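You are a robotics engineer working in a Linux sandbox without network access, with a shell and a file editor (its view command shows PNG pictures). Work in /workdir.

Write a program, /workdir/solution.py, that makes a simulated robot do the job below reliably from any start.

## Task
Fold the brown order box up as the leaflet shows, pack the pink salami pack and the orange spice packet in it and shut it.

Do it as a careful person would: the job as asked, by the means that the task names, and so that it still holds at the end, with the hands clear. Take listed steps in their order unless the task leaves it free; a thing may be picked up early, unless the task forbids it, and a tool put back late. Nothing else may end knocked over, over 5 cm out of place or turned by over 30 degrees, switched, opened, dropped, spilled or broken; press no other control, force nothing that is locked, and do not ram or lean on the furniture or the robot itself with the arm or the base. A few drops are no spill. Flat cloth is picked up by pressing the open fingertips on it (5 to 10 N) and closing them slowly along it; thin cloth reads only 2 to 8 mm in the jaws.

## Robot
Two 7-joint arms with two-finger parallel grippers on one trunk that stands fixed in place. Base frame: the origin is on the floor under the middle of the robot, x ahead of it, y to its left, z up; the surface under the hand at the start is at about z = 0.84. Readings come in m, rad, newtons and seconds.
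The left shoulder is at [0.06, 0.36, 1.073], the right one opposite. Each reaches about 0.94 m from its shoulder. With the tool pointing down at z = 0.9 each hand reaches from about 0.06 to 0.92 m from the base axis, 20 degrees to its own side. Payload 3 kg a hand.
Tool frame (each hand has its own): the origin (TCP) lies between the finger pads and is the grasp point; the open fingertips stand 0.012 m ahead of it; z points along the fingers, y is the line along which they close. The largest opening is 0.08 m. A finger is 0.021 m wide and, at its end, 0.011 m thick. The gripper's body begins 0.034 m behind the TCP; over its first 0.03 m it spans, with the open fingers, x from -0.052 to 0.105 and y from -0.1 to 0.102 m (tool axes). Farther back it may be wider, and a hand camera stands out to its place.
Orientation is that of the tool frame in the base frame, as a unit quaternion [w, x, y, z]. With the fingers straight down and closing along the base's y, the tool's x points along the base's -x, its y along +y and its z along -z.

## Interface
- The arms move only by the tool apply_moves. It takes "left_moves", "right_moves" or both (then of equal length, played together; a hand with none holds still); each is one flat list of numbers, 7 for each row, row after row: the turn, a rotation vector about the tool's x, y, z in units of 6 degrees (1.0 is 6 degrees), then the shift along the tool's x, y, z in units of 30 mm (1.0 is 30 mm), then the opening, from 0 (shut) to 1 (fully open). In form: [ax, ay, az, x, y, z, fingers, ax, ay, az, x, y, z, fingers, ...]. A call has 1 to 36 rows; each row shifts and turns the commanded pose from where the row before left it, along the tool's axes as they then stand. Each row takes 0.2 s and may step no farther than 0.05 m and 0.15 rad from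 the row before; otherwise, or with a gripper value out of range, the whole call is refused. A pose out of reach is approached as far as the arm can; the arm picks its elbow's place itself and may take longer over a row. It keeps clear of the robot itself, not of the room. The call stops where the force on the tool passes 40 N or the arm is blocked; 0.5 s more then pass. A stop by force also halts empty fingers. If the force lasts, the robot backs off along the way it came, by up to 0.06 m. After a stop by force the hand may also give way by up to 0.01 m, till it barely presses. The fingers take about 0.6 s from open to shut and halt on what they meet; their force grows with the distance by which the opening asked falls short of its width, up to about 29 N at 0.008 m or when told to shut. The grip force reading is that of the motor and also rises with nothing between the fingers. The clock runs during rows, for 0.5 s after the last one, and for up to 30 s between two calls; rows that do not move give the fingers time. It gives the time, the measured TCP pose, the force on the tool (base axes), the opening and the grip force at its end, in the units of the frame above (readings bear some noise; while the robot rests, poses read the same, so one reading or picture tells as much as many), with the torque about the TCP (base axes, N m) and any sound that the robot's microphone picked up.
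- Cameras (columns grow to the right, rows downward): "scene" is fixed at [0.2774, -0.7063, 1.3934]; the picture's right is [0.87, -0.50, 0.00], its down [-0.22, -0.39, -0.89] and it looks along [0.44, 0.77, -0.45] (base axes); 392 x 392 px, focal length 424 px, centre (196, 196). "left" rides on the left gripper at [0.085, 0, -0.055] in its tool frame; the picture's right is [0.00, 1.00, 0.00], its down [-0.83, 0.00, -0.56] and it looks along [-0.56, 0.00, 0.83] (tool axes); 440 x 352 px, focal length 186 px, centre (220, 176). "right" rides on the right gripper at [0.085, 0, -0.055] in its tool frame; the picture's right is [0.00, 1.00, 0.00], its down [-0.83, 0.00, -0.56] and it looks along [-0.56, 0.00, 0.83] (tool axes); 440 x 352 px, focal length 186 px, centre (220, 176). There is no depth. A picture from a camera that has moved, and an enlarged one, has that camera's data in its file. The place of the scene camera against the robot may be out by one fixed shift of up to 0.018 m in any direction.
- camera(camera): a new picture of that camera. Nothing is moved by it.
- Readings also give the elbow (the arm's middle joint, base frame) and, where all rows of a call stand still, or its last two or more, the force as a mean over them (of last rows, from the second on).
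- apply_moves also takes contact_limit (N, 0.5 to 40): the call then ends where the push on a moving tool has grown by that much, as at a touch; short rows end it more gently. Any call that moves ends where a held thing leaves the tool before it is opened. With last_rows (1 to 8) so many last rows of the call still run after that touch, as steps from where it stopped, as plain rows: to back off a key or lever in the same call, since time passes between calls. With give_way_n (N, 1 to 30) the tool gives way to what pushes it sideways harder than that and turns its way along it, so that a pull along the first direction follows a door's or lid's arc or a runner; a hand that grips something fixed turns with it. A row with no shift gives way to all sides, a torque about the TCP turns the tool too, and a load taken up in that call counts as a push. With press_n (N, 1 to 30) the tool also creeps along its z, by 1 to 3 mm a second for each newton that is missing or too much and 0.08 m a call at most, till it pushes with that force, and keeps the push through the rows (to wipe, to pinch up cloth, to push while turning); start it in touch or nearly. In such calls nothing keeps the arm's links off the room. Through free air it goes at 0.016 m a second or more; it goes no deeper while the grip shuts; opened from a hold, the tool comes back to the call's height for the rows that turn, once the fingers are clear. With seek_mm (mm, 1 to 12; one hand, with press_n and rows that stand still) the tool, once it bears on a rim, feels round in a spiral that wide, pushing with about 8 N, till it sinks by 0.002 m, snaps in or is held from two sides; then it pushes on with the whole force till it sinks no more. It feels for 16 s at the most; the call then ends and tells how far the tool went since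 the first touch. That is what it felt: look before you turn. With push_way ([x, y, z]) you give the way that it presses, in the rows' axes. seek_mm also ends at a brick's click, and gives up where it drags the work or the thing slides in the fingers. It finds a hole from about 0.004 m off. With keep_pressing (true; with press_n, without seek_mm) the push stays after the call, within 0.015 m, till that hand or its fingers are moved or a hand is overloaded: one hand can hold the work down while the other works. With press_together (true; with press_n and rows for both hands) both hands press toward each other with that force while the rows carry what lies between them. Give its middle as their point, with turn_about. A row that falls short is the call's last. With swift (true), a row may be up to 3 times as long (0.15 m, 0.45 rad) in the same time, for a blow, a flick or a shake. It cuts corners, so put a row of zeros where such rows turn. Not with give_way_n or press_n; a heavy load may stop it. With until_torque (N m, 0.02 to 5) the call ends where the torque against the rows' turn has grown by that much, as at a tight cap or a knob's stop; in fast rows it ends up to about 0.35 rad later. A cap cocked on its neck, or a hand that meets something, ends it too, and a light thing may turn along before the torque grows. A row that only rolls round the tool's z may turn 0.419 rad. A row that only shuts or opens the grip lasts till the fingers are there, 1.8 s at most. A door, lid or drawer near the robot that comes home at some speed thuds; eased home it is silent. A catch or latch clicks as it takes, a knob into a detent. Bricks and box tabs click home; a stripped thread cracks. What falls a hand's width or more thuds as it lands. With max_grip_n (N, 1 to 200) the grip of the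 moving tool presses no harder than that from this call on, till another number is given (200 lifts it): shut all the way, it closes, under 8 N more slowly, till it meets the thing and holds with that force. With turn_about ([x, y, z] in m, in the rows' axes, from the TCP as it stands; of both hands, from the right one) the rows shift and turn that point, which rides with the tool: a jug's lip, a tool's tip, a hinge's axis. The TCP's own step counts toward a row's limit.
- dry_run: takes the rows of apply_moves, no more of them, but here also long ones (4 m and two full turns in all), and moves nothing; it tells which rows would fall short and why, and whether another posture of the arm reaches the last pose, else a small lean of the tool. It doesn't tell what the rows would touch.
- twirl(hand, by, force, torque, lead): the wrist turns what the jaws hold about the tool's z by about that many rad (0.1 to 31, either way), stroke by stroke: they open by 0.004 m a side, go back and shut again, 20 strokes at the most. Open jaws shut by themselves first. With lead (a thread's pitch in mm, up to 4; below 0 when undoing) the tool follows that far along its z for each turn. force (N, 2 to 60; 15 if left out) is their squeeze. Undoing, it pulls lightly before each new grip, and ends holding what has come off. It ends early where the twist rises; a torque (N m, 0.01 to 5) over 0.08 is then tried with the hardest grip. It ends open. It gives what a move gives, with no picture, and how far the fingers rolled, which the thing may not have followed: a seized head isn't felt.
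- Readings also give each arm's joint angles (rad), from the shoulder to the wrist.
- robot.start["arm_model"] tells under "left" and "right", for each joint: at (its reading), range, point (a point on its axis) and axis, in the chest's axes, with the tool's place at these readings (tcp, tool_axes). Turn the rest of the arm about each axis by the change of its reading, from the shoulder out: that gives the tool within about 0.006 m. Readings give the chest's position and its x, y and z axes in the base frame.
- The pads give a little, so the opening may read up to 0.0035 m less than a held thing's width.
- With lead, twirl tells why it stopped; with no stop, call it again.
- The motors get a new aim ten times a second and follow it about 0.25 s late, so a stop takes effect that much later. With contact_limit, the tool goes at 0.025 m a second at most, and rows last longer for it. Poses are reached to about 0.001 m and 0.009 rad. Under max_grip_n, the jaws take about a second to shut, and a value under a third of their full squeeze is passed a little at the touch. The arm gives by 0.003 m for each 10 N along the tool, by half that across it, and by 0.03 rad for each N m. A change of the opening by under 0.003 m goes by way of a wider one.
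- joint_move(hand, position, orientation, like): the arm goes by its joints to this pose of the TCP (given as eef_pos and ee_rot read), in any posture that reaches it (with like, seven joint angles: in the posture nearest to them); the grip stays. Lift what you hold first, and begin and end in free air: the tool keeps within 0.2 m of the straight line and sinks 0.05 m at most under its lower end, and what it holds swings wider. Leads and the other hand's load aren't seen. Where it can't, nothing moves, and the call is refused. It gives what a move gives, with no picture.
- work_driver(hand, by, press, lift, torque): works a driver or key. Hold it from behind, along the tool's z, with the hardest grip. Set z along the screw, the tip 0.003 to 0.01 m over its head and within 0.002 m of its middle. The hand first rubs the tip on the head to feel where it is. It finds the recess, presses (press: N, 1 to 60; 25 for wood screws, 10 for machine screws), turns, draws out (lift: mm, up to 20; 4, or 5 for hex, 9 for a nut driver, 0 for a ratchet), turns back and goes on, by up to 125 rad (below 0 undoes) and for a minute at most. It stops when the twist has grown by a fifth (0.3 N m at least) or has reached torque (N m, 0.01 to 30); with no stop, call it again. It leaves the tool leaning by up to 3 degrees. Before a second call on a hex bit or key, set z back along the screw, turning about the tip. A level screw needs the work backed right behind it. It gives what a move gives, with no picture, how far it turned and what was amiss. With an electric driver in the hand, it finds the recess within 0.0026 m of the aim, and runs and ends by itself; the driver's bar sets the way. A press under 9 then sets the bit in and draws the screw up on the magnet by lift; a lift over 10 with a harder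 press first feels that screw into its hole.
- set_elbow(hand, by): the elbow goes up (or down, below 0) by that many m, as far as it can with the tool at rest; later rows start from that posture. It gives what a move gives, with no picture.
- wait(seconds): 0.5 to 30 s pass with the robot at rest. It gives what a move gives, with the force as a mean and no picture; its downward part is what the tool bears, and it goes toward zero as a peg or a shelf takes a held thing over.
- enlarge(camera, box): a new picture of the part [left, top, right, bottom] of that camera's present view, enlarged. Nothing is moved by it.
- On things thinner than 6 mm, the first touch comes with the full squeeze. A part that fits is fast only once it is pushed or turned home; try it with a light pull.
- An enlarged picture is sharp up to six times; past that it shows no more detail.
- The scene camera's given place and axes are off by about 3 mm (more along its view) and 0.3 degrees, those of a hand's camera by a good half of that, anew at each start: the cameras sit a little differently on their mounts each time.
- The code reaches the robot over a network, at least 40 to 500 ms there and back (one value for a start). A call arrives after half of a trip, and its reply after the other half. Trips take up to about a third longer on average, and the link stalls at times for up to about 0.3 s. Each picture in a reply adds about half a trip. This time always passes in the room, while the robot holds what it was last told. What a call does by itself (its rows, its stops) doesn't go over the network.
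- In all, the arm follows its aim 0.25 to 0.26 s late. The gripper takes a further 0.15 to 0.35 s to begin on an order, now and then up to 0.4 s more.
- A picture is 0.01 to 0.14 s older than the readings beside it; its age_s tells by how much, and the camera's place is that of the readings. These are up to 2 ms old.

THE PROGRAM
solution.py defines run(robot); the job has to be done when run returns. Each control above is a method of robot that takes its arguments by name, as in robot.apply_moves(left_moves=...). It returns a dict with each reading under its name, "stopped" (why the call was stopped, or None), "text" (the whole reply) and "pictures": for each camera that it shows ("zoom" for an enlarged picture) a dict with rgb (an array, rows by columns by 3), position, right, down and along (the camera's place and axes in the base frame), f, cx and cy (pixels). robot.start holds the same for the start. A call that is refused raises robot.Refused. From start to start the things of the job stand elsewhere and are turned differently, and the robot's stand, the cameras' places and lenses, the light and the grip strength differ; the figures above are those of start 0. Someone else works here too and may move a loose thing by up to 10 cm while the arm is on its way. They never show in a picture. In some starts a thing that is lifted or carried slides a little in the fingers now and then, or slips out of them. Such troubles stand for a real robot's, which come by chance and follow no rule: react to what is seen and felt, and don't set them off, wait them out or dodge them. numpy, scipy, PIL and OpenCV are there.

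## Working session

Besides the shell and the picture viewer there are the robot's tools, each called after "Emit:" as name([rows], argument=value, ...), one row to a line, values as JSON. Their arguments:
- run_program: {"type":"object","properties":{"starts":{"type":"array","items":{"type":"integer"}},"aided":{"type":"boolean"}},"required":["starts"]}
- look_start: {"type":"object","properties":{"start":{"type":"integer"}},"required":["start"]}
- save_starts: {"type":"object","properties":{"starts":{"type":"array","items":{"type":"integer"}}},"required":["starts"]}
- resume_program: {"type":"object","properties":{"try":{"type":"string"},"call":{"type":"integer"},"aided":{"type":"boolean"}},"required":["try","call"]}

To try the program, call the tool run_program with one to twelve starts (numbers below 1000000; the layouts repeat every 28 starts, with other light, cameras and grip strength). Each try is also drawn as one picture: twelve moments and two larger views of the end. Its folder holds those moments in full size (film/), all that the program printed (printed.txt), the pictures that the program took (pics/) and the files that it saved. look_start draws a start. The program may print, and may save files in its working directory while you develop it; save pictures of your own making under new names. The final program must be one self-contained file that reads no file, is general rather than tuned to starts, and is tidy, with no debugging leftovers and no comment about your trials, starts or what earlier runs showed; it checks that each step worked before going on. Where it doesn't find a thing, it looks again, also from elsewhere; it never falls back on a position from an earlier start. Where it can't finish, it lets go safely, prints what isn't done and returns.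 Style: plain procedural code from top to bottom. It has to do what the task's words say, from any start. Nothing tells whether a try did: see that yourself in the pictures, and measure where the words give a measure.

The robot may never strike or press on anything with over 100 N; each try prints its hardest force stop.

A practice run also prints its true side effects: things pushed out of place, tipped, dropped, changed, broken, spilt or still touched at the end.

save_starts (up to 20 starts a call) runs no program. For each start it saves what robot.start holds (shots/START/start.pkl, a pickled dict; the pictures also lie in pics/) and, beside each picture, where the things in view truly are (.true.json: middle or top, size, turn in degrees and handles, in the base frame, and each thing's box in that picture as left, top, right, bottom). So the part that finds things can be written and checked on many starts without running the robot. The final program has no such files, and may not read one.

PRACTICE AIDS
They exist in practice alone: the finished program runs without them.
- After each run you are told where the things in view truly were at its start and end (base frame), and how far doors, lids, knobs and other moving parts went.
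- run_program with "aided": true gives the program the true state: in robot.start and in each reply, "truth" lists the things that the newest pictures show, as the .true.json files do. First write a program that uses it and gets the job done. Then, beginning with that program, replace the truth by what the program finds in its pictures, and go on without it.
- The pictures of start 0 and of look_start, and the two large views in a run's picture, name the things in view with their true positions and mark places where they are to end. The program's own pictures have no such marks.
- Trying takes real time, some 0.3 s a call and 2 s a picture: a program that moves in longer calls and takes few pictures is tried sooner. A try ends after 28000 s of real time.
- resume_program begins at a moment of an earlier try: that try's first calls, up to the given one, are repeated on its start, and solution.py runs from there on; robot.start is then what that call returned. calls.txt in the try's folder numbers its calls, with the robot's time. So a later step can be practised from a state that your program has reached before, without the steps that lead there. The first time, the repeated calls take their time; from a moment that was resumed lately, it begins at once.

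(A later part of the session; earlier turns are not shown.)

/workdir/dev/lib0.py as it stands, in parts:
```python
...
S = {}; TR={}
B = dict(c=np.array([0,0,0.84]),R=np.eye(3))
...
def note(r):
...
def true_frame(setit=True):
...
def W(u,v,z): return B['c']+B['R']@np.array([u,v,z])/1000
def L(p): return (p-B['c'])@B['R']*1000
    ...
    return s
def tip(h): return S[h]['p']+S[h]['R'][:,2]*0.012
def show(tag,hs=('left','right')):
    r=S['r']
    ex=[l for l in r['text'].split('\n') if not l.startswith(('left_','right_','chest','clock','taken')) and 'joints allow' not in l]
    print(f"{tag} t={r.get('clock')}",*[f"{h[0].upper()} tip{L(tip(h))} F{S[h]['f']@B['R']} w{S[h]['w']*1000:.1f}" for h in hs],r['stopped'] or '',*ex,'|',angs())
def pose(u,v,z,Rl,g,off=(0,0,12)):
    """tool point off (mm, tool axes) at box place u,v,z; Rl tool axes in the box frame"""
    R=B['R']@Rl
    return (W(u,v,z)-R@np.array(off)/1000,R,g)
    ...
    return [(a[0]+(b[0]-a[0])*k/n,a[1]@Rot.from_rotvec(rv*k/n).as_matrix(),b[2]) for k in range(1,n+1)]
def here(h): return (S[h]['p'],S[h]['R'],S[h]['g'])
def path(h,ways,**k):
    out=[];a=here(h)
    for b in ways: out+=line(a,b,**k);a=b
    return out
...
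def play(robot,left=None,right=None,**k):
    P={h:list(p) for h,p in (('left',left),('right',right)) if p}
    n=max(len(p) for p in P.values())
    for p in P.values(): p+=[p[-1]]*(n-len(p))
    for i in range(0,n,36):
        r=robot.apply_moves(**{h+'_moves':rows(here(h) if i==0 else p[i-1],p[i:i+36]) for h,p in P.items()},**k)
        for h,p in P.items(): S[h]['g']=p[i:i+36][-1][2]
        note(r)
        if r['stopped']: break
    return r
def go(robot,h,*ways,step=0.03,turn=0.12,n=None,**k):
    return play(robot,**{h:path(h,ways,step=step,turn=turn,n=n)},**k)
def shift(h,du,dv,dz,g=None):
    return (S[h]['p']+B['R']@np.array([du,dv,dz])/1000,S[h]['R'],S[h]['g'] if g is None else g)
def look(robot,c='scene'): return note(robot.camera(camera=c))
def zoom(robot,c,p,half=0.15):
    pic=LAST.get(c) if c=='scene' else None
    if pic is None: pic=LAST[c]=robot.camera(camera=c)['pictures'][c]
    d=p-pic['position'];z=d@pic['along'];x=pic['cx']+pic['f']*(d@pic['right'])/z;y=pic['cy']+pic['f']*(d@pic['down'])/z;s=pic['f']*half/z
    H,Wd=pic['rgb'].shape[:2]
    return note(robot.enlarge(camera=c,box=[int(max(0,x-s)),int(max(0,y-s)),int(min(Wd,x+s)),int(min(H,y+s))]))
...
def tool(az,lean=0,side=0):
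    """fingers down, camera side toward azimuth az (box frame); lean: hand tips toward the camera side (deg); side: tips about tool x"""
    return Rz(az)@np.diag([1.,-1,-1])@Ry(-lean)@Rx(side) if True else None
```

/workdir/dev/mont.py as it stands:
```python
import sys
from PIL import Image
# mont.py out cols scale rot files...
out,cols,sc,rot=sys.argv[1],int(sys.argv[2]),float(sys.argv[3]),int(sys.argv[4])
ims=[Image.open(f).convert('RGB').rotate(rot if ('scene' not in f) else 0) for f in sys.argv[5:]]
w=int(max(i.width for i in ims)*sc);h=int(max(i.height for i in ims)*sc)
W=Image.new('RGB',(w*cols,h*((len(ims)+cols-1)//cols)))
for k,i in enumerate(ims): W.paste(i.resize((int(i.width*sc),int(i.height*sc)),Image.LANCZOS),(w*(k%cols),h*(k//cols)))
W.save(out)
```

Emit:
run_program(starts=[14], aided=true)

```text
start 14: the program ran to its end; ended at 27 s after 23 calls; force stops 0; side effects: order right side is still touched; order left inner is still touched; picture: runs/004_start14/film.png
truly, at the start (base frame, m): brown order box middle [0.607, 0.181, 0.841], turned -86.0 degrees; pink salami pack middle [0.621, -0.201, 0.853], turned -22.0 degrees; brown order box inside top [0.611, 0.181, 0.843], turned -86.0 degrees; orange spice packet middle [0.662, -0.13, 0.852], turned -31.0 degrees; small steel tray middle [0.639, -0.165, 0.846], turned -26.0 degrees; brown order box right inner wall middle [0.619, -0.004, 0.841], turned to -0.0 degrees (shut 90.0, open 0.0); brown order box right wall top middle [0.617, 0.028, 0.841], turned to -0.0 degrees (shut 90.0, open 0.0); brown order box right front ear middle [0.539, 0.071, 0.841], turned to -0.0 degrees (shut 90.0, open 0.0); brown order box left front ear middle [0.525, 0.281, 0.841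], turned to -0.0 degrees (shut 90.0, open 0.0); brown order box right outer wall middle [0.615, 0.062, 0.841], turned to -0.0 degrees (shut 90.0, open 0.0); brown order box left outer wall middle [0.599, 0.3, 0.841], turned to -0.0 degrees (shut 90.0, open 0.0); brown order box front wall middle [0.531, 0.176, 0.841], turned to 0.0 degrees (shut 90.0, open 0.0); brown order box left wall top middle [0.597, 0.334, 0.841], turned to -0.0 degrees (shut 90.0, open 0.0); brown order box left inner wall middle [0.595, 0.366, 0.841], turned to -0.0 degrees (shut 90.0, open 0.0); brown order box right back ear middle [0.689, 0.081, 0.841], turned to 0.0 degrees (shut 90.0, open 0.0); brown order box left back ear middle [0.676, 0.291, 0.841], turned to 0.0 degrees (shut 90.0, open 0.0)
truly, at the end (base frame, m): brown order box middle [0.609, 0.181, 0.841], turned -86.0 degrees; pink salami pack middle [0.621, -0.201, 0.853], turned -22.0 degrees; brown order box inside top [0.613, 0.181, 0.843], turned -86.0 degrees; orange spice packet middle [0.662, -0.13, 0.852], turned -31.0 degrees; brown order box right outer wall middle [0.616, 0.062, 0.841], turned to -0.0 degrees (shut 90.0, open 0.0); brown order box right wall top middle [0.618, 0.029, 0.841], turned to 0.2 degrees (shut 90.0, open 0.0); brown order box left inner wall middle [0.597, 0.365, 0.856], turned to 5.5 degrees (shut 90.0, open 0.0); brown order box right inner wall middle [0.621, -0.004, 0.842], turned to -0.0 degrees (shut 90.0, open 0.0); brown order box right back ear middle [0.691, 0.081, 0.842], turned to 0.0 degrees (shut 90.0, open 0.0); brown order box right front ear middle [0.54, 0.071, 0.842], turned to 0.0 degrees (shut 90.0, open 0.0); brown order box left wall top middle [0.599, 0.333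, 0.847], turned to 5.8 degrees (shut 90.0, open 0.0); brown order box left outer wall middle [0.601, 0.3, 0.844], turned to 5.0 degrees (shut 90.0, open 0.0); brown order box back wall middle [0.686, 0.186, 0.841], turned to 0.0 degrees (shut 90.0, open 0.0); brown order box front wall middle [0.532, 0.176, 0.841], turned to 0.0 degrees (shut 90.0, open 0.0); brown order box left front ear middle [0.526, 0.281, 0.842], turned to -0.0 degrees (shut 90.0, open 0.0); brown order box left back ear middle [0.677, 0.291, 0.842], turned to -0.0 degrees (shut 90.0, open 0.0)
truly, parts that move: brown order box right inner wall turns from 90 (shut) to 0 (open) degrees: -0 at the start, -0 to -0 on the way, -0 at the end; brown order box right wall top turns from 90 (shut) to 0 (open) degrees: -0 at the start, -0 to 0.2 on the way, 0.2 at the end; brown order box right front ear turns from 90 (shut) to 0 (open) degrees: -0 at the start, -0 to -0 on the way, 0 at the end; brown order box left front ear turns from 90 (shut) to 0 (open) degrees: -0 at the start, -0 to -0 on the way, -0 at the end; brown order box right outer wall turns from 90 (shut) to 0 (open) degrees: -0 at the start, -0 to -0 on the way, -0 at the end; brown order box left outer wall turns from 90 (shut) to 0 (open) degrees: -0 at the start, -0 to 5 on the way, 5 at the end; brown order box front wall turns from 90 (shut) to 0 (open) degrees: 0 at the start, 0 to 0 on the way, 0 at the end; brown order box left wall top turns from 90 (shut) to 0 (open) degrees: -0 at the start, -0 to 5.8 on the way, 5.8 at the end
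1.1] F[ 0.5 -0.2 -0.1] w0.0 R tip[119.4   0.9   2.9] F[ 2.4 -1.5  9.9] w0.0  |  | box [-0.9  1.   1. ] yaw -86.0 tilt 0
set t=15.6 L tip[-231.7   -1.     1.3] F[-0.9 -0.7 -0.1] w0.0 R tip[119.4   0.9   2.9] F[ 0.5 -1.6 10.6] w0.0  |  | box [-0.9  1.   1. ] yaw -86.0 tilt 0
edge t=16.9 L tip[-228.7   -0.6    1.2] F[-0.9 -0.1  0.6] w0.0 R tip[119.4   0.9   2.9] F[ 1.8 -1.3 11.3] w0.0 stopped in row 4 (left hand): the force on the tool changed by as much as was asked; the commanded pose now lies on the row's line, as far along as the tool got stopped in row 4 (left hand): the force on the tool changed by as much as was asked; the commanded pose now lies on the row's line, as far along as the tool got |  | box [-0.9  1.   1. ] yaw -86.0 tilt 0
z t=None L tip[-228.7   -0.6    1.2] F[-0.9 -0.1  0.6] w0.0 R tip[119.4   0.9   2.9] F[ 1.8 -1.3 11.3] w0.0  3.73 times; it has an f, cx and cy of its own |  | box [-0.9  1.   1. ] yaw -86.0 tilt 0
lift t=18.2 L tip[-228.7   -0.4    3.6] F[-4.4  0.1 -0.2] w0.0 R tip[119.6   1.    2.9] F[ 2.1 -0.9  9.7] w0.0  | LOW=1 | box [0.1 0.9 1. ] yaw -86.0 tilt 0
lift t=19.4 L tip[-228.2   -0.5    7.5] F[-2.7  0.2 -0.2] w0.0 R tip[119.6   1.    2.9] F[ 1.6 -2.  10.7] w0.0  | LIW=1 LOW=2 LWT=1 | box [0.1 0.9 1. ] yaw -86.0 tilt 0
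lift t=20.6 L tip[-228.    -0.2    9.8] F[-3.1  1.8 -0.4] w0.0 R tip[119.7   1.1   2.9] F[ 0.4 -1.7 10.3] w0.0  | LIW=2 LOW=2 LWT=2 | box [0.1 0.9 1. ] yaw -86.0 tilt 0
lift t=21.8 L tip[-227.8    0.    13.2] F[-2.8 -0.3 -0.3] w0.0 R tip[119.7   1.1   2.9] F[ 1.7 -0.9  9.9] w0.0  | LIW=2 LOW=3 LWT=2 | box [0.1 0.9 1. ] yaw -86.0 tilt 0
lift t=22.9 L tip[-227.3   -0.4   16.2] F[-3.4  0.5  0.4] w0.0 R tip[119.8   1.1   2.9] F[ 1.2 -1.7 10.2] w0.0  | LIW=3 LOW=4 LWT=3 | box [0.1 0.9 1. ] yaw -86.0 tilt 0
lift t=24.1 L tip[-226.7   -0.3   19.3] F[-3.2  0.8  0.4] w0.0 R tip[119.9   1.2   2.9] F[ 1.8 -1.3 10.6] w0.0  | LIW=4 LOW=4 LWT=4 | box [0.1 0.9 1. ] yaw -86.0 tilt 0
lift t=25.2 L tip[-225.9    0.4   22.2] F[-1.8  0.   0.2] w0.0 R tip[119.9   1.3   2.9] F[ 1.9 -0.9 10.6] w0.0  | LIW=5 LOW=4 LWT=5 | box [0.2 1.9 1. ] yaw -86.0 tilt 0
lift t=26.4 L tip[-225.2    0.4   24.7] F[-2.9  1.   0.2] w0.0 R tip[119.9   1.3   2.9] F[ 1.4 -1.2  9.8] w0.0  | LIW=6 LOW=5 LWT=6 | box [0.2 1.9 1. ] yaw -86.0 tilt 0
z t=None L tip[-225.2    0.4   24.7] F[-2.9  1.   0.2] w0.0 R tip[119.9   1.3   2.9] F[ 1.4 -1.2  9.8] w0.0  3.73 times; it has an f, cx and cy of its own | LIW=6 LOW=5 LWT=6 | box [0.2 1.9 1. ] yaw -86.0 tilt 0
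```

```bash
cd /workdir; head -12 runs/004_start14/printed.txt | cut -c1-330;  P=runs/004_start14/pics; ls $P | grep png; python3 dev/mont.py tmp/a.png 3 1.2 0 $P/*zoom.png $(ls $P/*left.png | tail -1)
```

```text
<class 'list'>
{'c': array([0.6, 0.2, 0.8]), 'R': array([[ 0.1,  1. ,  0. ],
       [-1. ,  0.1, -0. ],
       [-0. ,  0. ,  1. ]])}
above t=2.8 L tip[-231.2    1.1   30.3] F[0.9 0.6 0.3] w0.0 R tip[120.    0.2  29.3] F[-0.2 -0.9  1.1] w0.0  |  | box [ 0.1 -0.1  1. ] yaw -86.0 tilt 0
touch R t=5.2 L tip[-231.6    0.3   29.5] F[ 0.5 -0.1  0.2] w0.0 R tip[120.    0.4   2.8] F[-0.1 -0.3  1.1] w0.0 stopped in row 9 (right hand): the force on the tool changed by as much as was asked; the commanded pose now lies on the row's line, as far along as the tool got stopped in row 9 (right hand): the force on the tool ch
press R t=6.3 L tip[-231.5    0.1   29.7] F[ 0.1 -0.1  0.2] w0.0 R tip[119.8   0.7   2.7] F[ 2.  -2.8  8.8] w0.0  |  | box [0.1 0.9 1. ] yaw -86.0 tilt 0
touch L t=8.8 L tip[-231.8   -0.3    0.1] F[ 0.2 -0.1  0.1] w0.0 R tip[119.4   0.9   2.9] F[ 2.2 -3.2  9.4] w0.0 stopped in row 9 (left hand): the force on the tool changed by as much as was asked; the commanded pose now lies on the row's line, as far along as the tool got stopped in row 9 (left hand): the force on the tool chan
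down2 t=9.8 L tip[-231.9    0.     0.1] F[ 0.5 -2.6  4.7] w0.0 R tip[119.5   0.9   2.9] F[ 1.  -1.1 10.5] w0.0  |  | box [-0.9  1.   1. ] yaw -86.0 tilt 0
zero t=10.9 L tip[-231.9    0.     0.1] F[ 0.7 -2.6  4.4] w0.0 R tip[119.4   0.9   2.9] F[ 0.8 -0.6  9.9] w0.0  |  | box [-0.9  1.   1. ] yaw -86.0 tilt 0
zero t=12.1 L tip[-231.9    0.     0.1] F[ 0.9 -3.   4.6] w0.0 R tip[119.4   0.9   2.9] F[ 0.7 -1.1  9.9] w0.0  |  | box [-0.9  1.   1. ] yaw -86.0 tilt 0
zero t=13.2 L tip[-231.9    0.     0.1] F[ 0.7 -3.1  4.6] w0.0 R tip[119.4   0.9   2.9] F[ 0.9 -0.7 10.1] w0.0  |  | box [-0.9  1.   1. ] yaw -86.0 tilt 0
000_left.png
000_right.png
000_scene.png
015_scene.png
016_zoom.png
026_zoom.png
027_left.png
```

View /workdir/tmp/a.png

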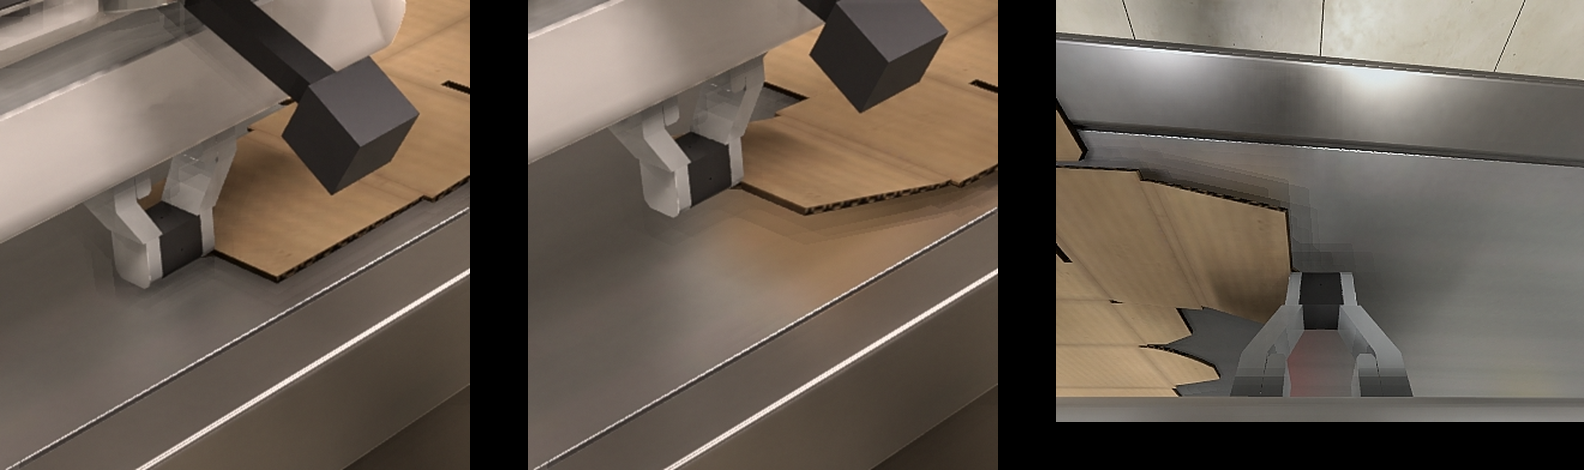

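```bash
cd /workdir; python3 - <<'E'
s=open('dev/lib0.py').read()
s=s.replace("def here(h): return (S[h]['p'],S[h]['R'],S[h]['g'])","""C={}
def meas(h): return (S[h]['p'],S[h]['R'],S[h]['g'])
def here(h): return C.get(h) or meas(h)""")
s=s.replace("""        note(r)
        if r['stopped']: break
""","""        note(r)
        for h,p in P.items():
            C[h]=p[i:i+36][-1]
            if r['stopped'] or 'out of reach' in r['text']: C[h]=meas(h)
            elif 'press_n' in k:
                m=meas(h); C[h]=(m[0]-S[h]['f']*np.array([.15,.15,.3])/1000,C[h][1],m[2])
        if r['stopped']: break
""")
s=s.replace("return (S[h]['p']+B['R']@np.array([du,dv,dz])/1000,S[h]['R'],S[h]['g'] if g is None else g)","return (here(h)[0]+B['R']@np.array([du,dv,dz])/1000,here(h)[1],S[h]['g'] if g is None else g)")
s=s.replace("r['stopped'] or '',*ex,","*[l[:60] if 'force on the tool changed' in l else l for l in ex if 'times;' not in l],")
s=s.replace("F{S[h]['f']@B['R']}","F{(S[h]['f']@B['R']).round(1)}")
open('dev/lib0.py','w').write(s)
E
cat > dev/e.py <<'E'
def run(robot):
    note(robot.start); true_frame()
    T=tool(-90); H=tool(0)
    play(robot,left=path('left',[pose(-35,-123,20,T,0)]),right=path('right',[pose(135,0,15,H,0.8)])); show('above')
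    go(robot,'right',pose(135,0,-5,H,0.8),contact_limit=3,step=0.004); show('touch R')
    go(robot,'right',here('right'),n=4,press_n=20,keep_pressing=True); show('press R')
    go(robot,'left',pose(-35,-123,0.7,T,0),step=0.005); show('set')
    go(robot,'left',pose(-35,-110,0.7,T,0),contact_limit=2,step=0.002); show('edge')
    e=L(tip('left')); r0=-46.4-(e[1]+10.5)
    print('r0',r0)
    def arc(a,r): return pose(-35,-46.4-r*np.cos(np.radians(a))-10.5,0.7+r0*np.sin(np.radians(a))*(1 if a<30 else 1-0.25*(a-30)/30),T,0)
    play(robot,left=[arc(a,r0-0.8) for a in np.arange(0,31,3)]); show('30')
    play(robot,left=[arc(a,r0-0.8) for a in np.arange(33,61,3)]); show('60')
    zoom(robot,'scene',W(-35,-60,20),0.1)
    for v in (-70,-58,-45,-30,-18,-5):
        go(robot,'left',pose(-35,v,38,T,0),step=0.004); go(robot,'left',here('left'),n=6); show('fold %d'%v,['left'])
        go(robot,'left',pose(-35,-115,38,T,0),step=0.01); show('  back',['left'])
        note(robot.wait(seconds=3)); show('  +3s',['left'])
    note(robot.wait(seconds=15)); show('  +15s',['left'])
    zoom(robot,'scene',W(-35,-60,20),0.1)
E
cat dev/lib0.py dev/e.py > solution.py
```

```text
(no output)
```

Emit:
run_program(starts=[20], aided=true)

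```text
start 20: the program ran to its end; ended at 107 s after 35 calls; force stops 0; side effects: order right side is still touched; picture: runs/005_start20/film.png
truly, at the start (base frame, m): brown order box middle [0.639, 0.192, 0.841], turned -93.0 degrees; pink salami pack middle [0.704, -0.237, 0.853], turned 81.0 degrees; brown order box inside top [0.643, 0.192, 0.843], turned -93.0 degrees; orange spice packet middle [0.625, -0.213, 0.852], turned 72.0 degrees; small steel tray middle [0.665, -0.228, 0.846], turned 77.0 degrees; brown order box front wall middle [0.562, 0.196, 0.841], turned to 0.0 degrees (shut 90.0, open 0.0); order box leaflet middle [0.877, -0.215, 0.973], turned -90.0 degrees; brown order box left front ear middle [0.569, 0.301, 0.841], turned to -0.0 degrees (shut 90.0, open 0.0); brown order box right front ear middle [0.558, 0.091, 0.841], turned to -0.0 degrees (shut 90.0, open 0.0); brown order box left outer wall middle [0.645, 0.311, 0.841], turned to -0.0 degrees (shut 90.0, open 0.0); brown order box left wall top middle [0.647, 0.345, 0.841], turned to -0.0 degrees (shut 90.0, open 0.0); brown order box right outer wall middle [0.632, 0.073, 0.841], turned to -0.0 degrees (shut 90.0, open 0.0); brown order box left inner wall middle [0.649, 0.378, 0.841], turned to -0.0 degrees (shut 90.0, open 0.0); brown order box back wall middle [0.716, 0.188, 0.841], turned to -0.0 degrees (shut 90.0, open 0.0); brown order box left back ear middle [0.72, 0.293, 0.841], turned to 0.0 degrees (shut 90.0, open 0.0); brown order box right wall top middle [0.631, 0.039, 0.841], turned to -0.0 degrees (shut 90.0, open 0.0)
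truly, at the end (base frame, m): brown order box middle [0.642, 0.193, 0.842], turned -93.0 degrees; pink salami pack middle [0.704, -0.237, 0.853], turned 81.0 degrees; brown order box inside top [0.646, 0.193, 0.843], turned -93.0 degrees; orange spice packet middle [0.625, -0.213, 0.852], turned 72.0 degrees; brown order box right outer wall middle [0.636, 0.074, 0.841], turned to -0.1 degrees (shut 90.0, open 0.0); brown order box right wall top middle [0.634, 0.04, 0.841], turned to 1.1 degrees (shut 90.0, open 0.0); brown order box right inner wall middle [0.632, 0.008, 0.842], turned to -0.0 degrees (shut 90.0, open 0.0); brown order box front wall middle [0.566, 0.197, 0.842], turned to 0.2 degrees (shut 90.0, open 0.0); brown order box right front ear middle [0.561, 0.092, 0.842], turned to 0.0 degrees (shut 90.0, open 0.0); brown order box right back ear middle [0.712, 0.084, 0.842], turned to 0.0 degrees (shut 90.0, open 0.0); brown order box left front ear middle [0.573, 0.302, 0.842], turned to 0.0 degrees (shut 90.0, open 0.0); brown order box left outer wall middle [0.649, 0.312, 0.842], turned to -0.0 degrees (shut 90.0, open 0.0); brown order box back wall middle [0.719, 0.189, 0.842], turned to -0.0 degrees (shut 90.0, open 0.0); brown order box right lid wing middle [0.788, 0.086, 0.842], turned to 0.0 degrees (shut 90.0, open 0.0); brown order box left wall top middle [0.651, 0.346, 0.842], turned to -0.0 degrees (shut 90.0, open 0.0); brown order box left inner wall middle [0.653, 0.379, 0.842], turned to 0.0 degrees (shut 90.0, open 0.0)
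truly, parts that move: brown order box front wall turns from 90 (shut) to 0 (open) degrees: 0 at the start, 0 to 0.3 on the way, 0.2 at the end; brown order box left front ear turns from 90 (shut) to 0 (open) degrees: -0 at the start, -0 to -0 on the way, 0 at the end; brown order box right front ear turns from 90 (shut) to 0 (open) degrees: -0 at the start, -0 to -0 on the way, 0 at the end; brown order box left outer wall turns from 90 (shut) to 0 (open) degrees: -0 at the start, -0 to -0 on the way, -0 at the end; brown order box left wall top turns from 90 (shut) to 0 (open) degrees: -0 at the start, -0 to -0 on the way, -0 at the end; brown order box right outer wall turns from 90 (shut) to 0 (open) degrees: -0 at the start, -0.1 to -0 on the way, -0.1 at the end; brown order box left inner wall turns from 90 (shut) to 0 (open) degrees: -0 at the start, -0 to -0 on the way, 0 at the end; brown order box back wall turns from 90 (shut) to 0 (open) degrees: -0 at the start, -0 to -0 on the way, -0 at the end
R tip[134.3   1.7   2.7] F[ 3.  -3.3 19. ] w64.1 | RWT=1 | box [-0.9  2.2  1. ] yaw -93.0 tilt 0
fold -70 t=20.4 L tip[-35.7 -70.7  38.2] F[-0.2 -0.3 -0. ] w0.1 | RWT=1 | box [-0.9  2.2  1. ] yaw -93.0 tilt 0
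  back t=22.1 L tip[ -35.8 -114.3   38.9] F[-0.1  0.2  0.3] w0.1 | RWT=1 | box [-0.9  2.2  1. ] yaw -93.0 tilt 0
  +3s t=25.8 L tip[ -35.4 -114.7   38.5] F[-0.  -0.1  0.1] w0.1 | RWT=1 | box [-0.9  2.2  1. ] yaw -93.0 tilt 0
fold -58 t=31.4 L tip[-35.8 -57.8  37.6] F[0.2 0.1 0.1] w0.1 the left forearm leant on something, up to 8 N | RWT=1 | box [-1.   3.2  1. ] yaw -93.0 tilt 0
  back t=33.2 L tip[ -34.1 -115.1   38.2] F[-0.1  0.8  0.4] w0.1 the left forearm leant on something, up to 7 N | RWT=1 | box [-1.   3.2  2. ] yaw -93.0 tilt 0
  +3s t=37.0 L tip[ -34.2 -115.1   38.1] F[ 0.1  0.1 -0. ] w0.1 | RWT=1 | box [-1.   3.2  2. ] yaw -93.0 tilt 0
fold -45 t=43.1 L tip[-35.6 -44.8  37.8] F[ 0.   0.1 -0.1] w0.1 the left forearm leant on something, up to 5 N | RWT=1 | box [-1.   3.2  2. ] yaw -93.0 tilt 0
  back t=45.4 L tip[ -35.1 -115.3   37.9] F[-0.4  0.8  0.4] w0.1 the left forearm leant on something, up to 6 N | RWT=1 | box [-1.   3.2  2. ] yaw -93.0 tilt 0
  +3s t=49.1 L tip[ -35.2 -115.3   37.9] F[ 0.1  0.  -0. ] w0.1 | RWT=1 | box [-1.   3.2  2. ] yaw -93.0 tilt 0
fold -30 t=56.1 L tip[-35.4 -29.6  37.5] F[0.1 0.2 0.1] w0.1 | RWT=1 | box [-1.   3.2  2. ] yaw -93.0 tilt 0
  back t=58.6 L tip[ -35.4 -113.8   38. ] F[ 0.4 -0.8 -0.6] w0.1 | RWT=1 | box [-1.   3.2  2. ] yaw -93.0 tilt 0
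  +3s t=62.3 L tip[ -35.3 -114.1   38. ] F[ 0. -0.  0.] w0.1 | RWT=1 | box [-1.   3.2  2. ] yaw -93.0 tilt 0
fold -18 t=70.0 L tip[-35.7 -16.6  37.8] F[-0.2 -0.   0.1] w0.1 | RWT=1 | box [-1.   3.2  2. ] yaw -93.0 tilt 0
  back t=72.6 L tip[ -35.5 -113.7   36.9] F[-0.   0.1 -0.5] w0.1 | RWT=1 | box [-1.   3.2  2. ] yaw -93.0 tilt 0
  +3s t=76.3 L tip[ -35.5 -113.8   36.8] F[-0.  0.  0.] w0.1 | RWT=1 | box [-1.   3.2  2. ] yaw -93.0 tilt 0
fold -5 t=84.5 L tip[-36.3  -3.7  37.1] F[-0.2 -0.1 -0.1] w0.1 the left forearm leant on something, up to 9 N | RWT=1 | box [-1.   3.2  2. ] yaw -93.0 tilt 0
  back t=87.5 L tip[ -36.1 -114.4   36.7] F[-0.2  0.4  0. ] w0.1 the left forearm leant on something, up to 14 N | RWT=1 | box [-1.   3.2  2. ] yaw -93.0 tilt 0
  +3s t=91.2 L tip[ -35.9 -114.4   36.5] F[-0.  -0.1 -0.1] w0.1 | RWT=1 | box [-1.   3.2  2. ] yaw -93.0 tilt 0
  +15s t=106.8 L tip[ -35.9 -114.4   36.5] F[-0.  0.  0.] w0.1 | RWT=1 | box [-1.   3.2  2. ] yaw -93.0 tilt 0
```

```bash
cd /workdir; head -8 runs/005_start20/printed.txt | cut -c1-250;  P=runs/005_start20/pics; python3 dev/mont.py tmp/a.png 3 1.2 0 $P/*zoom.png $(ls $P/*scene.png | tail -1)
```

```text
above t=3.7 L tip[ -36.2 -121.9   19.3] F[ 0.7 -0.3  0.8] w0.1 R tip[135.   -0.7  14.5] F[ 0.1 -0.7  0.1] w64.0 |  | box [0.2 0.2 1. ] yaw -93.0 tilt 0
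touch R t=5.5 L tip[ -36.4 -121.8   19.2] F[-0.5 -0.4 -0.7] w0.1 R tip[135.3   0.1   3. ] F[0.9 0.3 0.3] w64.0 stopped in row 6 (right hand): the force on the tool changed |  | box [0.2 0.2 2. ] yaw -93.0 tilt 0
press R t=7.0 L tip[ -36.1 -122.1   19.5] F[-0.  -0.1 -0.1] w0.1 R tip[134.5   1.    2.6] F[ 3.4 -4.2 15.5] w64.1 | RWT=1 | box [-0.9  1.2  1. ] yaw -93.0 tilt 0
set t=8.5 L tip[ -36.  -122.6    1.2] F[-0.1 -0.3 -0.5] w0.1 R tip[134.5   1.1   2.6] F[ 4.1 -3.5 19.9] w64.1 | RWT=1 | box [-0.9  1.2  1. ] yaw -93.0 tilt 0
edge t=10.2 L tip[ -35.7 -116.3    0.3] F[ 0.  -0.2 -0.5] w0.1 R tip[134.4   1.7   2.7] F[ 2.  -2.8 17.6] w64.1 stopped in row 5 (left hand): the force on the tool changed  | RWT=1 | box [-0.9  2.2  1. ] yaw -93.0 tilt 0
r0 59.406430841314055
30 t=13.1 L tip[ -35.6 -107.3   31.2] F[-0.1  0.4 -0.3] w0.1 R tip[134.4   1.7   2.7] F[ 2.4 -2.3 20. ] w64.1 | RWT=1 | box [-0.9  2.2  1. ] yaw -93.0 tilt 0
60 t=15.8 L tip[-34.8 -85.8  39.1] F[ 0.  -0.4 -0.5] w0.1 R tip[134.3   1.7   2.7] F[ 3.  -3.3 19. ] w64.1 | RWT=1 | box [-0.9  2.2  1. ] yaw -93.0 tilt 0
```

View /workdir/tmp/a.png

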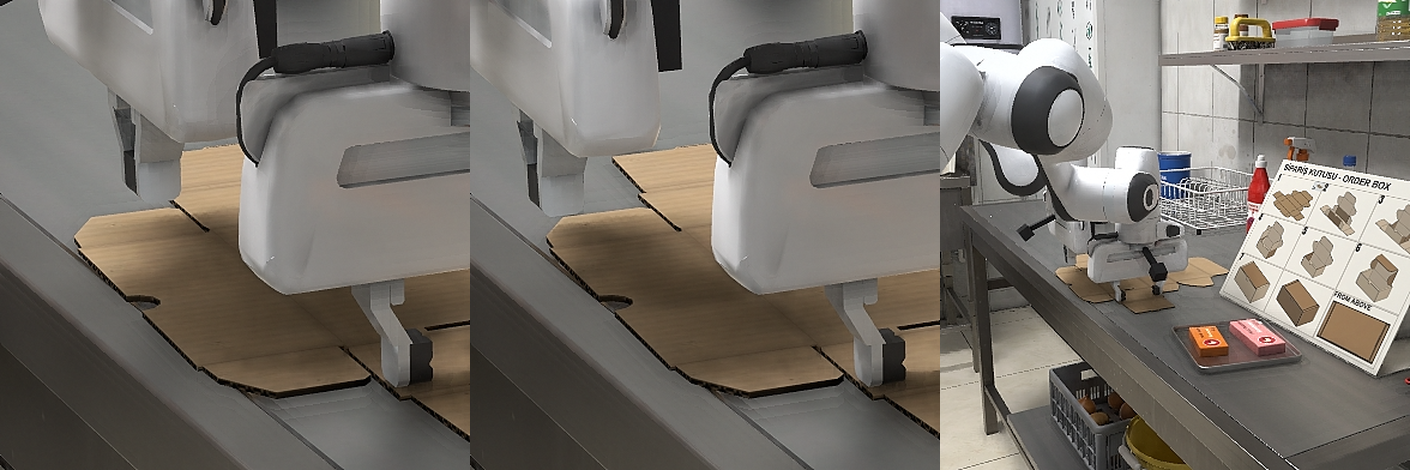

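```bash
cd /workdir; cat > dev/e.py <<'E'
def run(robot):
    note(robot.start); true_frame()
    T=tool(-90); H=tool(0,lean=8)
    play(robot,left=path('left',[pose(-60,-123,20,T,0)]),right=path('right',[pose(175,0,15,H,0.8)])); show('above')
    go(robot,'right',pose(175,0,-5,H,0.8),contact_limit=3,step=0.004); show('touch R')
    go(robot,'right',here('right'),n=4,press_n=25,keep_pressing=True); show('press R')
    go(robot,'left',pose(-60,-123,0.7,T,0),step=0.005); show('set')
    go(robot,'left',pose(-60,-110,0.7,T,0),contact_limit=2,step=0.002); show('edge')
    way=list(S['left']['R'].T@B['R'][:,1])
    go(robot,'left',here('left'),n=3,press_n=2.5,push_way=way); show('pre')
    e=L(tip('left')); r0=60
    def arc(a): return pose(-60,e[1]+r0*(1-np.cos(np.radians(a))),0.7+r0*np.sin(np.radians(a))*(1 if a<30 else 1-0.25*(a-30)/30),T,0)
    play(robot,left=[arc(a) for a in np.arange(0,31,3)],press_n=2.5,push_way=way); show('30')
    play(robot,left=[arc(a) for a in np.arange(33,61,3)]); show('60')
    zoom(robot,'scene',W(-35,-60,20),0.1)
    for v in (-75,-58,-45,-30,-18,-5):
        go(robot,'left',pose(-60,v,38,T,0),step=0.006); go(robot,'left',here('left'),n=6); show('fold %d'%v,['left'])
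        go(robot,'left',pose(-60,-115,38,T,0),step=0.01); show('  back',['left'])
        note(robot.wait(seconds=2)); show('  +2s',[])
    note(robot.wait(seconds=15)); show('  +15s',['left'])
    zoom(robot,'scene',W(-35,-60,20),0.1)
E
cat dev/lib0.py dev/e.py > solution.py
```

```text
(no output)
```

Emit:
run_program(starts=[20], aided=true)

```text
start 20: the program ran to its end; ended at 94 s after 36 calls; force stops 0; side effects: order right inner is still touched; picture: runs/006_start20/film.png
truly, at the start (base frame, m): brown order box middle [0.639, 0.192, 0.841], turned -93.0 degrees; pink salami pack middle [0.704, -0.237, 0.853], turned 81.0 degrees; brown order box inside top [0.643, 0.192, 0.843], turned -93.0 degrees; orange spice packet middle [0.625, -0.213, 0.852], turned 72.0 degrees; small steel tray middle [0.665, -0.228, 0.846], turned 77.0 degrees; brown order box front wall middle [0.562, 0.196, 0.841], turned to 0.0 degrees (shut 90.0, open 0.0); order box leaflet middle [0.877, -0.215, 0.973], turned -90.0 degrees; brown order box left front ear middle [0.569, 0.301, 0.841], turned to -0.0 degrees (shut 90.0, open 0.0); brown order box right front ear middle [0.558, 0.091, 0.841], turned to -0.0 degrees (shut 90.0, open 0.0); brown order box left outer wall middle [0.645, 0.311, 0.841], turned to -0.0 degrees (shut 90.0, open 0.0); brown order box left wall top middle [0.647, 0.345, 0.841], turned to -0.0 degrees (shut 90.0, open 0.0); brown order box right outer wall middle [0.632, 0.073, 0.841], turned to -0.0 degrees (shut 90.0, open 0.0); brown order box left inner wall middle [0.649, 0.378, 0.841], turned to -0.0 degrees (shut 90.0, open 0.0); brown order box back wall middle [0.716, 0.188, 0.841], turned to -0.0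 degrees (shut 90.0, open 0.0); brown order box left back ear middle [0.72, 0.293, 0.841], turned to 0.0 degrees (shut 90.0, open 0.0); brown order box right wall top middle [0.631, 0.039, 0.841], turned to -0.0 degrees (shut 90.0, open 0.0)
truly, at the end (base frame, m): brown order box middle [0.642, 0.194, 0.842], turned -93.0 degrees; pink salami pack middle [0.704, -0.237, 0.853], turned 81.0 degrees; brown order box inside top [0.646, 0.194, 0.843], turned -93.0 degrees; orange spice packet middle [0.625, -0.213, 0.852], turned 72.0 degrees; brown order box right inner wall middle [0.631, 0.008, 0.841], turned to 0.7 degrees (shut 90.0, open 0.0); brown order box right wall top middle [0.633, 0.041, 0.841], turned to -0.7 degrees (shut 90.0, open 0.0); brown order box right outer wall middle [0.635, 0.075, 0.842], turned to -0.0 degrees (shut 90.0, open 0.0); brown order box left front ear middle [0.573, 0.303, 0.842], turned to 0.0 degrees (shut 90.0, open 0.0); brown order box front wall middle [0.566, 0.198, 0.842], turned to 0.2 degrees (shut 90.0, open 0.0); brown order box right back ear middle [0.711, 0.085, 0.842], turned to -0.0 degrees (shut 90.0, open 0.0); brown order box right front ear middle [0.561, 0.093, 0.842], turned to -0.0 degrees (shut 90.0, open 0.0); brown order box left outer wall middle [0.649, 0.313, 0.842], turned to 0.0 degrees (shut 90.0, open 0.0); brown order box left wall top middle [0.651, 0.347, 0.842], turned to -0.0 degrees (shut 90.0, open 0.0); brown order box right lid wing middle [0.788, 0.086, 0.842], turned to 0.1 degrees (shut 90.0, open 0.0); brown order box left inner wall middle [0.653, 0.379, 0.842], turned to -0.0 degrees (shut 90.0, open 0.0); brown order box back wall middle [0.719, 0.19, 0.842], turned to -0.0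 degrees (shut 90.0, open 0.0)
truly, parts that move: brown order box front wall turns from 90 (shut) to 0 (open) degrees: 0 at the start, 0 to 0.3 on the way, 0.2 at the end; brown order box left front ear turns from 90 (shut) to 0 (open) degrees: -0 at the start, -0 to -0 on the way, 0 at the end; brown order box right front ear turns from 90 (shut) to 0 (open) degrees: -0 at the start, -0 to -0 on the way, -0 at the end; brown order box left outer wall turns from 90 (shut) to 0 (open) degrees: -0 at the start, -0 to -0 on the way, 0 at the end; brown order box left wall top turns from 90 (shut) to 0 (open) degrees: -0 at the start, -0 to -0 on the way, -0 at the end; brown order box right outer wall turns from 90 (shut) to 0 (open) degrees: -0 at the start, -0 to -0 on the way, -0 at the end; brown order box left inner wall turns from 90 (shut) to 0 (open) degrees: -0 at the start, -0 to -0 on the way, -0 at the end; brown order box back wall turns from 90 (shut) to 0 (open) degrees: -0 at the start, -0 to -0 on the way, -0 at the end
force on the tool changed  |  | box [-0.9  2.2  2. ] yaw -93.0 tilt 0
pre t=11.2 L tip[ -60.5 -114.6    0.7] F[-0.7 -0.8  0.1] w0.1 R tip[173.8   2.3   4. ] F[ 6.1 -5.4 24.9] w64.3 |  | box [-1.   3.2  2. ] yaw -93.0 tilt 0
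30 t=14.1 L tip[ -60.5 -100.6   30.6] F[0.3 0.1 0.2] w0.1 R tip[173.6   2.6   4. ] F[ 5.6 -4.5 24.1] w64.3 | RIW=1 RWT=-1 | box [-1.   3.2  2. ] yaw -94.0 tilt 0
60 t=16.8 L tip[-60.9 -85.3  40.4] F[0.7 0.6 0.3] w0.1 R tip[173.6   2.6   4. ] F[ 5.3 -4.2 25. ] w64.3 | RIW=1 RWT=-1 | box [-1.   3.2  2. ] yaw -93.0 tilt 0
fold -75 t=20.4 L tip[-60.3 -75.   38.4] F[-0.1  0.   0.1] w0.1 | RIW=1 RWT=-1 | box [-1.   3.2  2. ] yaw -93.0 tilt 0
  back t=22.1 L tip[ -60.7 -115.1   38.6] F[ 1.   0.5 -0.1] w0.1 | RIW=1 RWT=-1 | box [-1.   3.2  2. ] yaw -93.0 tilt 0
  +2s t=24.8 | RIW=1 RWT=-1 | box [-2.   3.1  2. ] yaw -93.0 tilt 0
fold -58 t=29.4 L tip[-60.  -57.8  37.4] F[ 0.1 -0.1 -0. ] w0.1 | RIW=1 RWT=-1 | box [-2.   3.1  2. ] yaw -93.0 tilt 0
  back t=31.3 L tip[ -59.6 -114.9   37.1] F[-0.   0.4  0.6] w0.1 | RIW=1 RWT=-1 | box [-2.   3.1  2. ] yaw -93.0 tilt 0
  +2s t=34.0 | RIW=1 RWT=-1 | box [-2.   3.1  2. ] yaw -93.0 tilt 0
fold -45 t=39.0 L tip[-60.  -44.9  38.2] F[-0.2 -0.  -0.1] w0.1 | RIW=1 RWT=-1 | box [-2.   3.1  2. ] yaw -93.0 tilt 0
  back t=41.3 L tip[ -60.2 -115.8   38.4] F[-0.5 -0.8 -0.2] w0.1 | RIW=1 RWT=-1 | box [-2.   3.1  2. ] yaw -93.0 tilt 0
  +2s t=44.0 | RIW=1 RWT=-1 | box [-2.   3.1  2. ] yaw -93.0 tilt 0
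fold -30 t=49.6 L tip[-60.4 -30.3  38.8] F[-0.   0.2 -0. ] w0.1 | RIW=1 RWT=-1 | box [-2.   3.1  2. ] yaw -93.0 tilt 0
  back t=52.1 L tip[ -60.4 -116.2   38.3] F[ 0.9  0.  -0.5] w0.1 | RIW=1 RWT=-1 | box [-2.   3.1  2. ] yaw -93.0 tilt 0
  +2s t=54.8 | RIW=1 RWT=-1 | box [-2.   3.1  2. ] yaw -93.0 tilt 0
fold -18 t=60.8 L tip[-60.1 -19.1  38.7] F[0.  0.2 0.1] w0.1 | RIW=1 RWT=-1 | box [-2.   3.1  2. ] yaw -93.0 tilt 0
  back t=63.5 L tip[ -60.9 -114.5   38.8] F[ 0.  -0.5 -0.7] w0.1 | RIW=1 RWT=-1 | box [-2.   3.1  2. ] yaw -93.0 tilt 0
  +2s t=66.2 | RIW=1 RWT=-1 | box [-2.   3.1  2. ] yaw -93.0 tilt 0
fold -5 t=72.5 L tip[-60.8  -4.2  38.5] F[0.1 0.1 0.1] w0.1 | RIW=1 RWT=-1 | box [-2.   3.1  2. ] yaw -93.0 tilt 0
  back t=75.4 L tip[ -59.5 -115.1   38.6] F[-0.8 -0.5 -0.2] w0.1 | RIW=1 RWT=-1 | box [-2.   3.1  2. ] yaw -93.0 tilt 0
  +2s t=78.1 | RIW=1 RWT=-1 | box [-2.   3.1  2. ] yaw -93.0 tilt 0
  +15s t=93.8 L tip[ -59.6 -114.9   38.5] F[-0.  -0.1  0. ] w0.1 | RIW=1 RWT=-1 | box [-2.   3.1  2. ] yaw -93.0 tilt 0
```

```bash
cd /workdir; R=$(ls -d runs/* | tail -1); head -16 $R/printed.txt | cut -c1-250
```

```text
above t=3.5 L tip[ -61.2 -121.8   19.6] F[ 0.6 -0.2  0.8] w0.1 R tip[174.8   1.4  14.5] F[ 0.  -0.5  0.1] w64.0 |  | box [0.2 0.2 1. ] yaw -93.0 tilt 0
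touch R t=5.2 L tip[ -61.3 -121.7   19.5] F[-0.5 -0.4 -0.7] w0.1 R tip[175.1   0.6   4.6] F[0.8 0.2 0.2] w64.0 stopped in row 5 (right hand): the force on the tool changed |  | box [0.2 0.2 2. ] yaw -93.0 tilt 0
press R t=6.7 L tip[ -61.1 -122.2   19.9] F[-0.  -0.1 -0. ] w0.1 R tip[174.1   1.7   3.8] F[ 4.7 -4.8 17.9] w64.0 |  | box [-0.9  1.2  2. ] yaw -93.0 tilt 0
set t=8.2 L tip[ -61.5 -122.8    1.3] F[-0.5  0.6 -0.2] w0.1 R tip[174.    1.8   3.8] F[ 7.2 -6.2 24.7] w64.0 |  | box [-0.9  1.2  2. ] yaw -93.0 tilt 0
edge t=9.9 L tip[ -61.2 -115.8    0.2] F[-0.1 -0.4  0.8] w0.1 R tip[173.8   2.1   3.8] F[ 6.6 -5.9 24.9] w64.3 stopped in row 5 (left hand): the force on the tool changed  |  | box [-0.9  2.2  2. ] yaw -93.0 tilt 0
pre t=11.2 L tip[ -60.5 -114.6    0.7] F[-0.7 -0.8  0.1] w0.1 R tip[173.8   2.3   4. ] F[ 6.1 -5.4 24.9] w64.3 |  | box [-1.   3.2  2. ] yaw -93.0 tilt 0
30 t=14.1 L tip[ -60.5 -100.6   30.6] F[0.3 0.1 0.2] w0.1 R tip[173.6   2.6   4. ] F[ 5.6 -4.5 24.1] w64.3 | RIW=1 RWT=-1 | box [-1.   3.2  2. ] yaw -94.0 tilt 0
60 t=16.8 L tip[-60.9 -85.3  40.4] F[0.7 0.6 0.3] w0.1 R tip[173.6   2.6   4. ] F[ 5.3 -4.2 25. ] w64.3 | RIW=1 RWT=-1 | box [-1.   3.2  2. ] yaw -93.0 tilt 0
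fold -75 t=20.4 L tip[-60.3 -75.   38.4] F[-0.1  0.   0.1] w0.1 | RIW=1 RWT=-1 | box [-1.   3.2  2. ] yaw -93.0 tilt 0
  back t=22.1 L tip[ -60.7 -115.1   38.6] F[ 1.   0.5 -0.1] w0.1 | RIW=1 RWT=-1 | box [-1.   3.2  2. ] yaw -93.0 tilt 0
  +2s t=24.8 | RIW=1 RWT=-1 | box [-2.   3.1  2. ] yaw -93.0 tilt 0
fold -58 t=29.4 L tip[-60.  -57.8  37.4] F[ 0.1 -0.1 -0. ] w0.1 | RIW=1 RWT=-1 | box [-2.   3.1  2. ] yaw -93.0 tilt 0
  back t=31.3 L tip[ -59.6 -114.9   37.1] F[-0.   0.4  0.6] w0.1 | RIW=1 RWT=-1 | box [-2.   3.1  2. ] yaw -93.0 tilt 0
  +2s t=34.0 | RIW=1 RWT=-1 | box [-2.   3.1  2. ] yaw -93.0 tilt 0
fold -45 t=39.0 L tip[-60.  -44.9  38.2] F[-0.2 -0.  -0.1] w0.1 | RIW=1 RWT=-1 | box [-2.   3.1  2. ] yaw -93.0 tilt 0
  back t=41.3 L tip[ -60.2 -115.8   38.4] F[-0.5 -0.8 -0.2] w0.1 | RIW=1 RWT=-1 | box [-2.   3.1  2. ] yaw -93.0 tilt 0
```

```bash
cd /workdir; python3 - <<'E'
s=open('dev/lib0.py').read()
s=s.replace("""    print(f"{tag} t=""","""    log(f"{tag} t=""")
s=s.replace("def tip(h)","""def log(*a):
    with open('log.txt','a') as f: print(*a,file=f)
def tip(h)""")
open('dev/lib0.py','w').write(s)
E
cat > dev/last.sh <<'E'
R=$(ls -d /workdir/runs/* | tail -1); cat $(find $R -name log.txt) | cut -c1-260
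E
cat > dev/e.py <<'E'
def run(robot):
    note(robot.start); true_frame()
    T=tool(-90); H=tool(0,lean=8)
    play(robot,left=path('left',[pose(-60,-123,20,T,0)]),right=path('right',[pose(165,0,15,H,0.9)])); show('above')
    go(robot,'right',pose(165,0,-5,H,0.9),contact_limit=3,step=0.004); show('touch R')
    go(robot,'right',here('right'),n=4,press_n=25,keep_pressing=True); show('press R')
    go(robot,'left',pose(-60,-123,1,T,0),step=0.005); show('set')
    for v in (-116,-114,-112,-110):
        go(robot,'left',pose(-60,v,1,T,0),step=0.002); go(robot,'left',here('left'),n=3); show('edge')
    e=L(here('left')[0]); r0=60
    def arc(a): return pose(-60,e[1]+r0*(1-np.cos(np.radians(a))),1+r0*np.sin(np.radians(a))*(1 if a<30 else 1-0.25*(a-30)/30),T,0)
    for a0 in range(0,60,10):
        play(robot,left=[arc(a0+a) for a in (2.5,5,7.5,10,10,10,10)]); show('arc%d'%(a0+10))
    if TR['front wall']['now']<10: return
    for v in (-75,-58,-45,-30,-18,-5):
        go(robot,'left',pose(-60,v,38,T,0),step=0.006); go(robot,'left',here('left'),n=6); show('fold %d'%v,['left'])
        go(robot,'left',pose(-60,-115,38,T,0),step=0.01); show('  back',[])
        note(robot.wait(seconds=2)); show('  +2s',[])
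    note(robot.wait(seconds=15)); show('  +15s',['left'])
E
cat dev/lib0.py dev/e.py > solution.py
```

```text
(no output)
```

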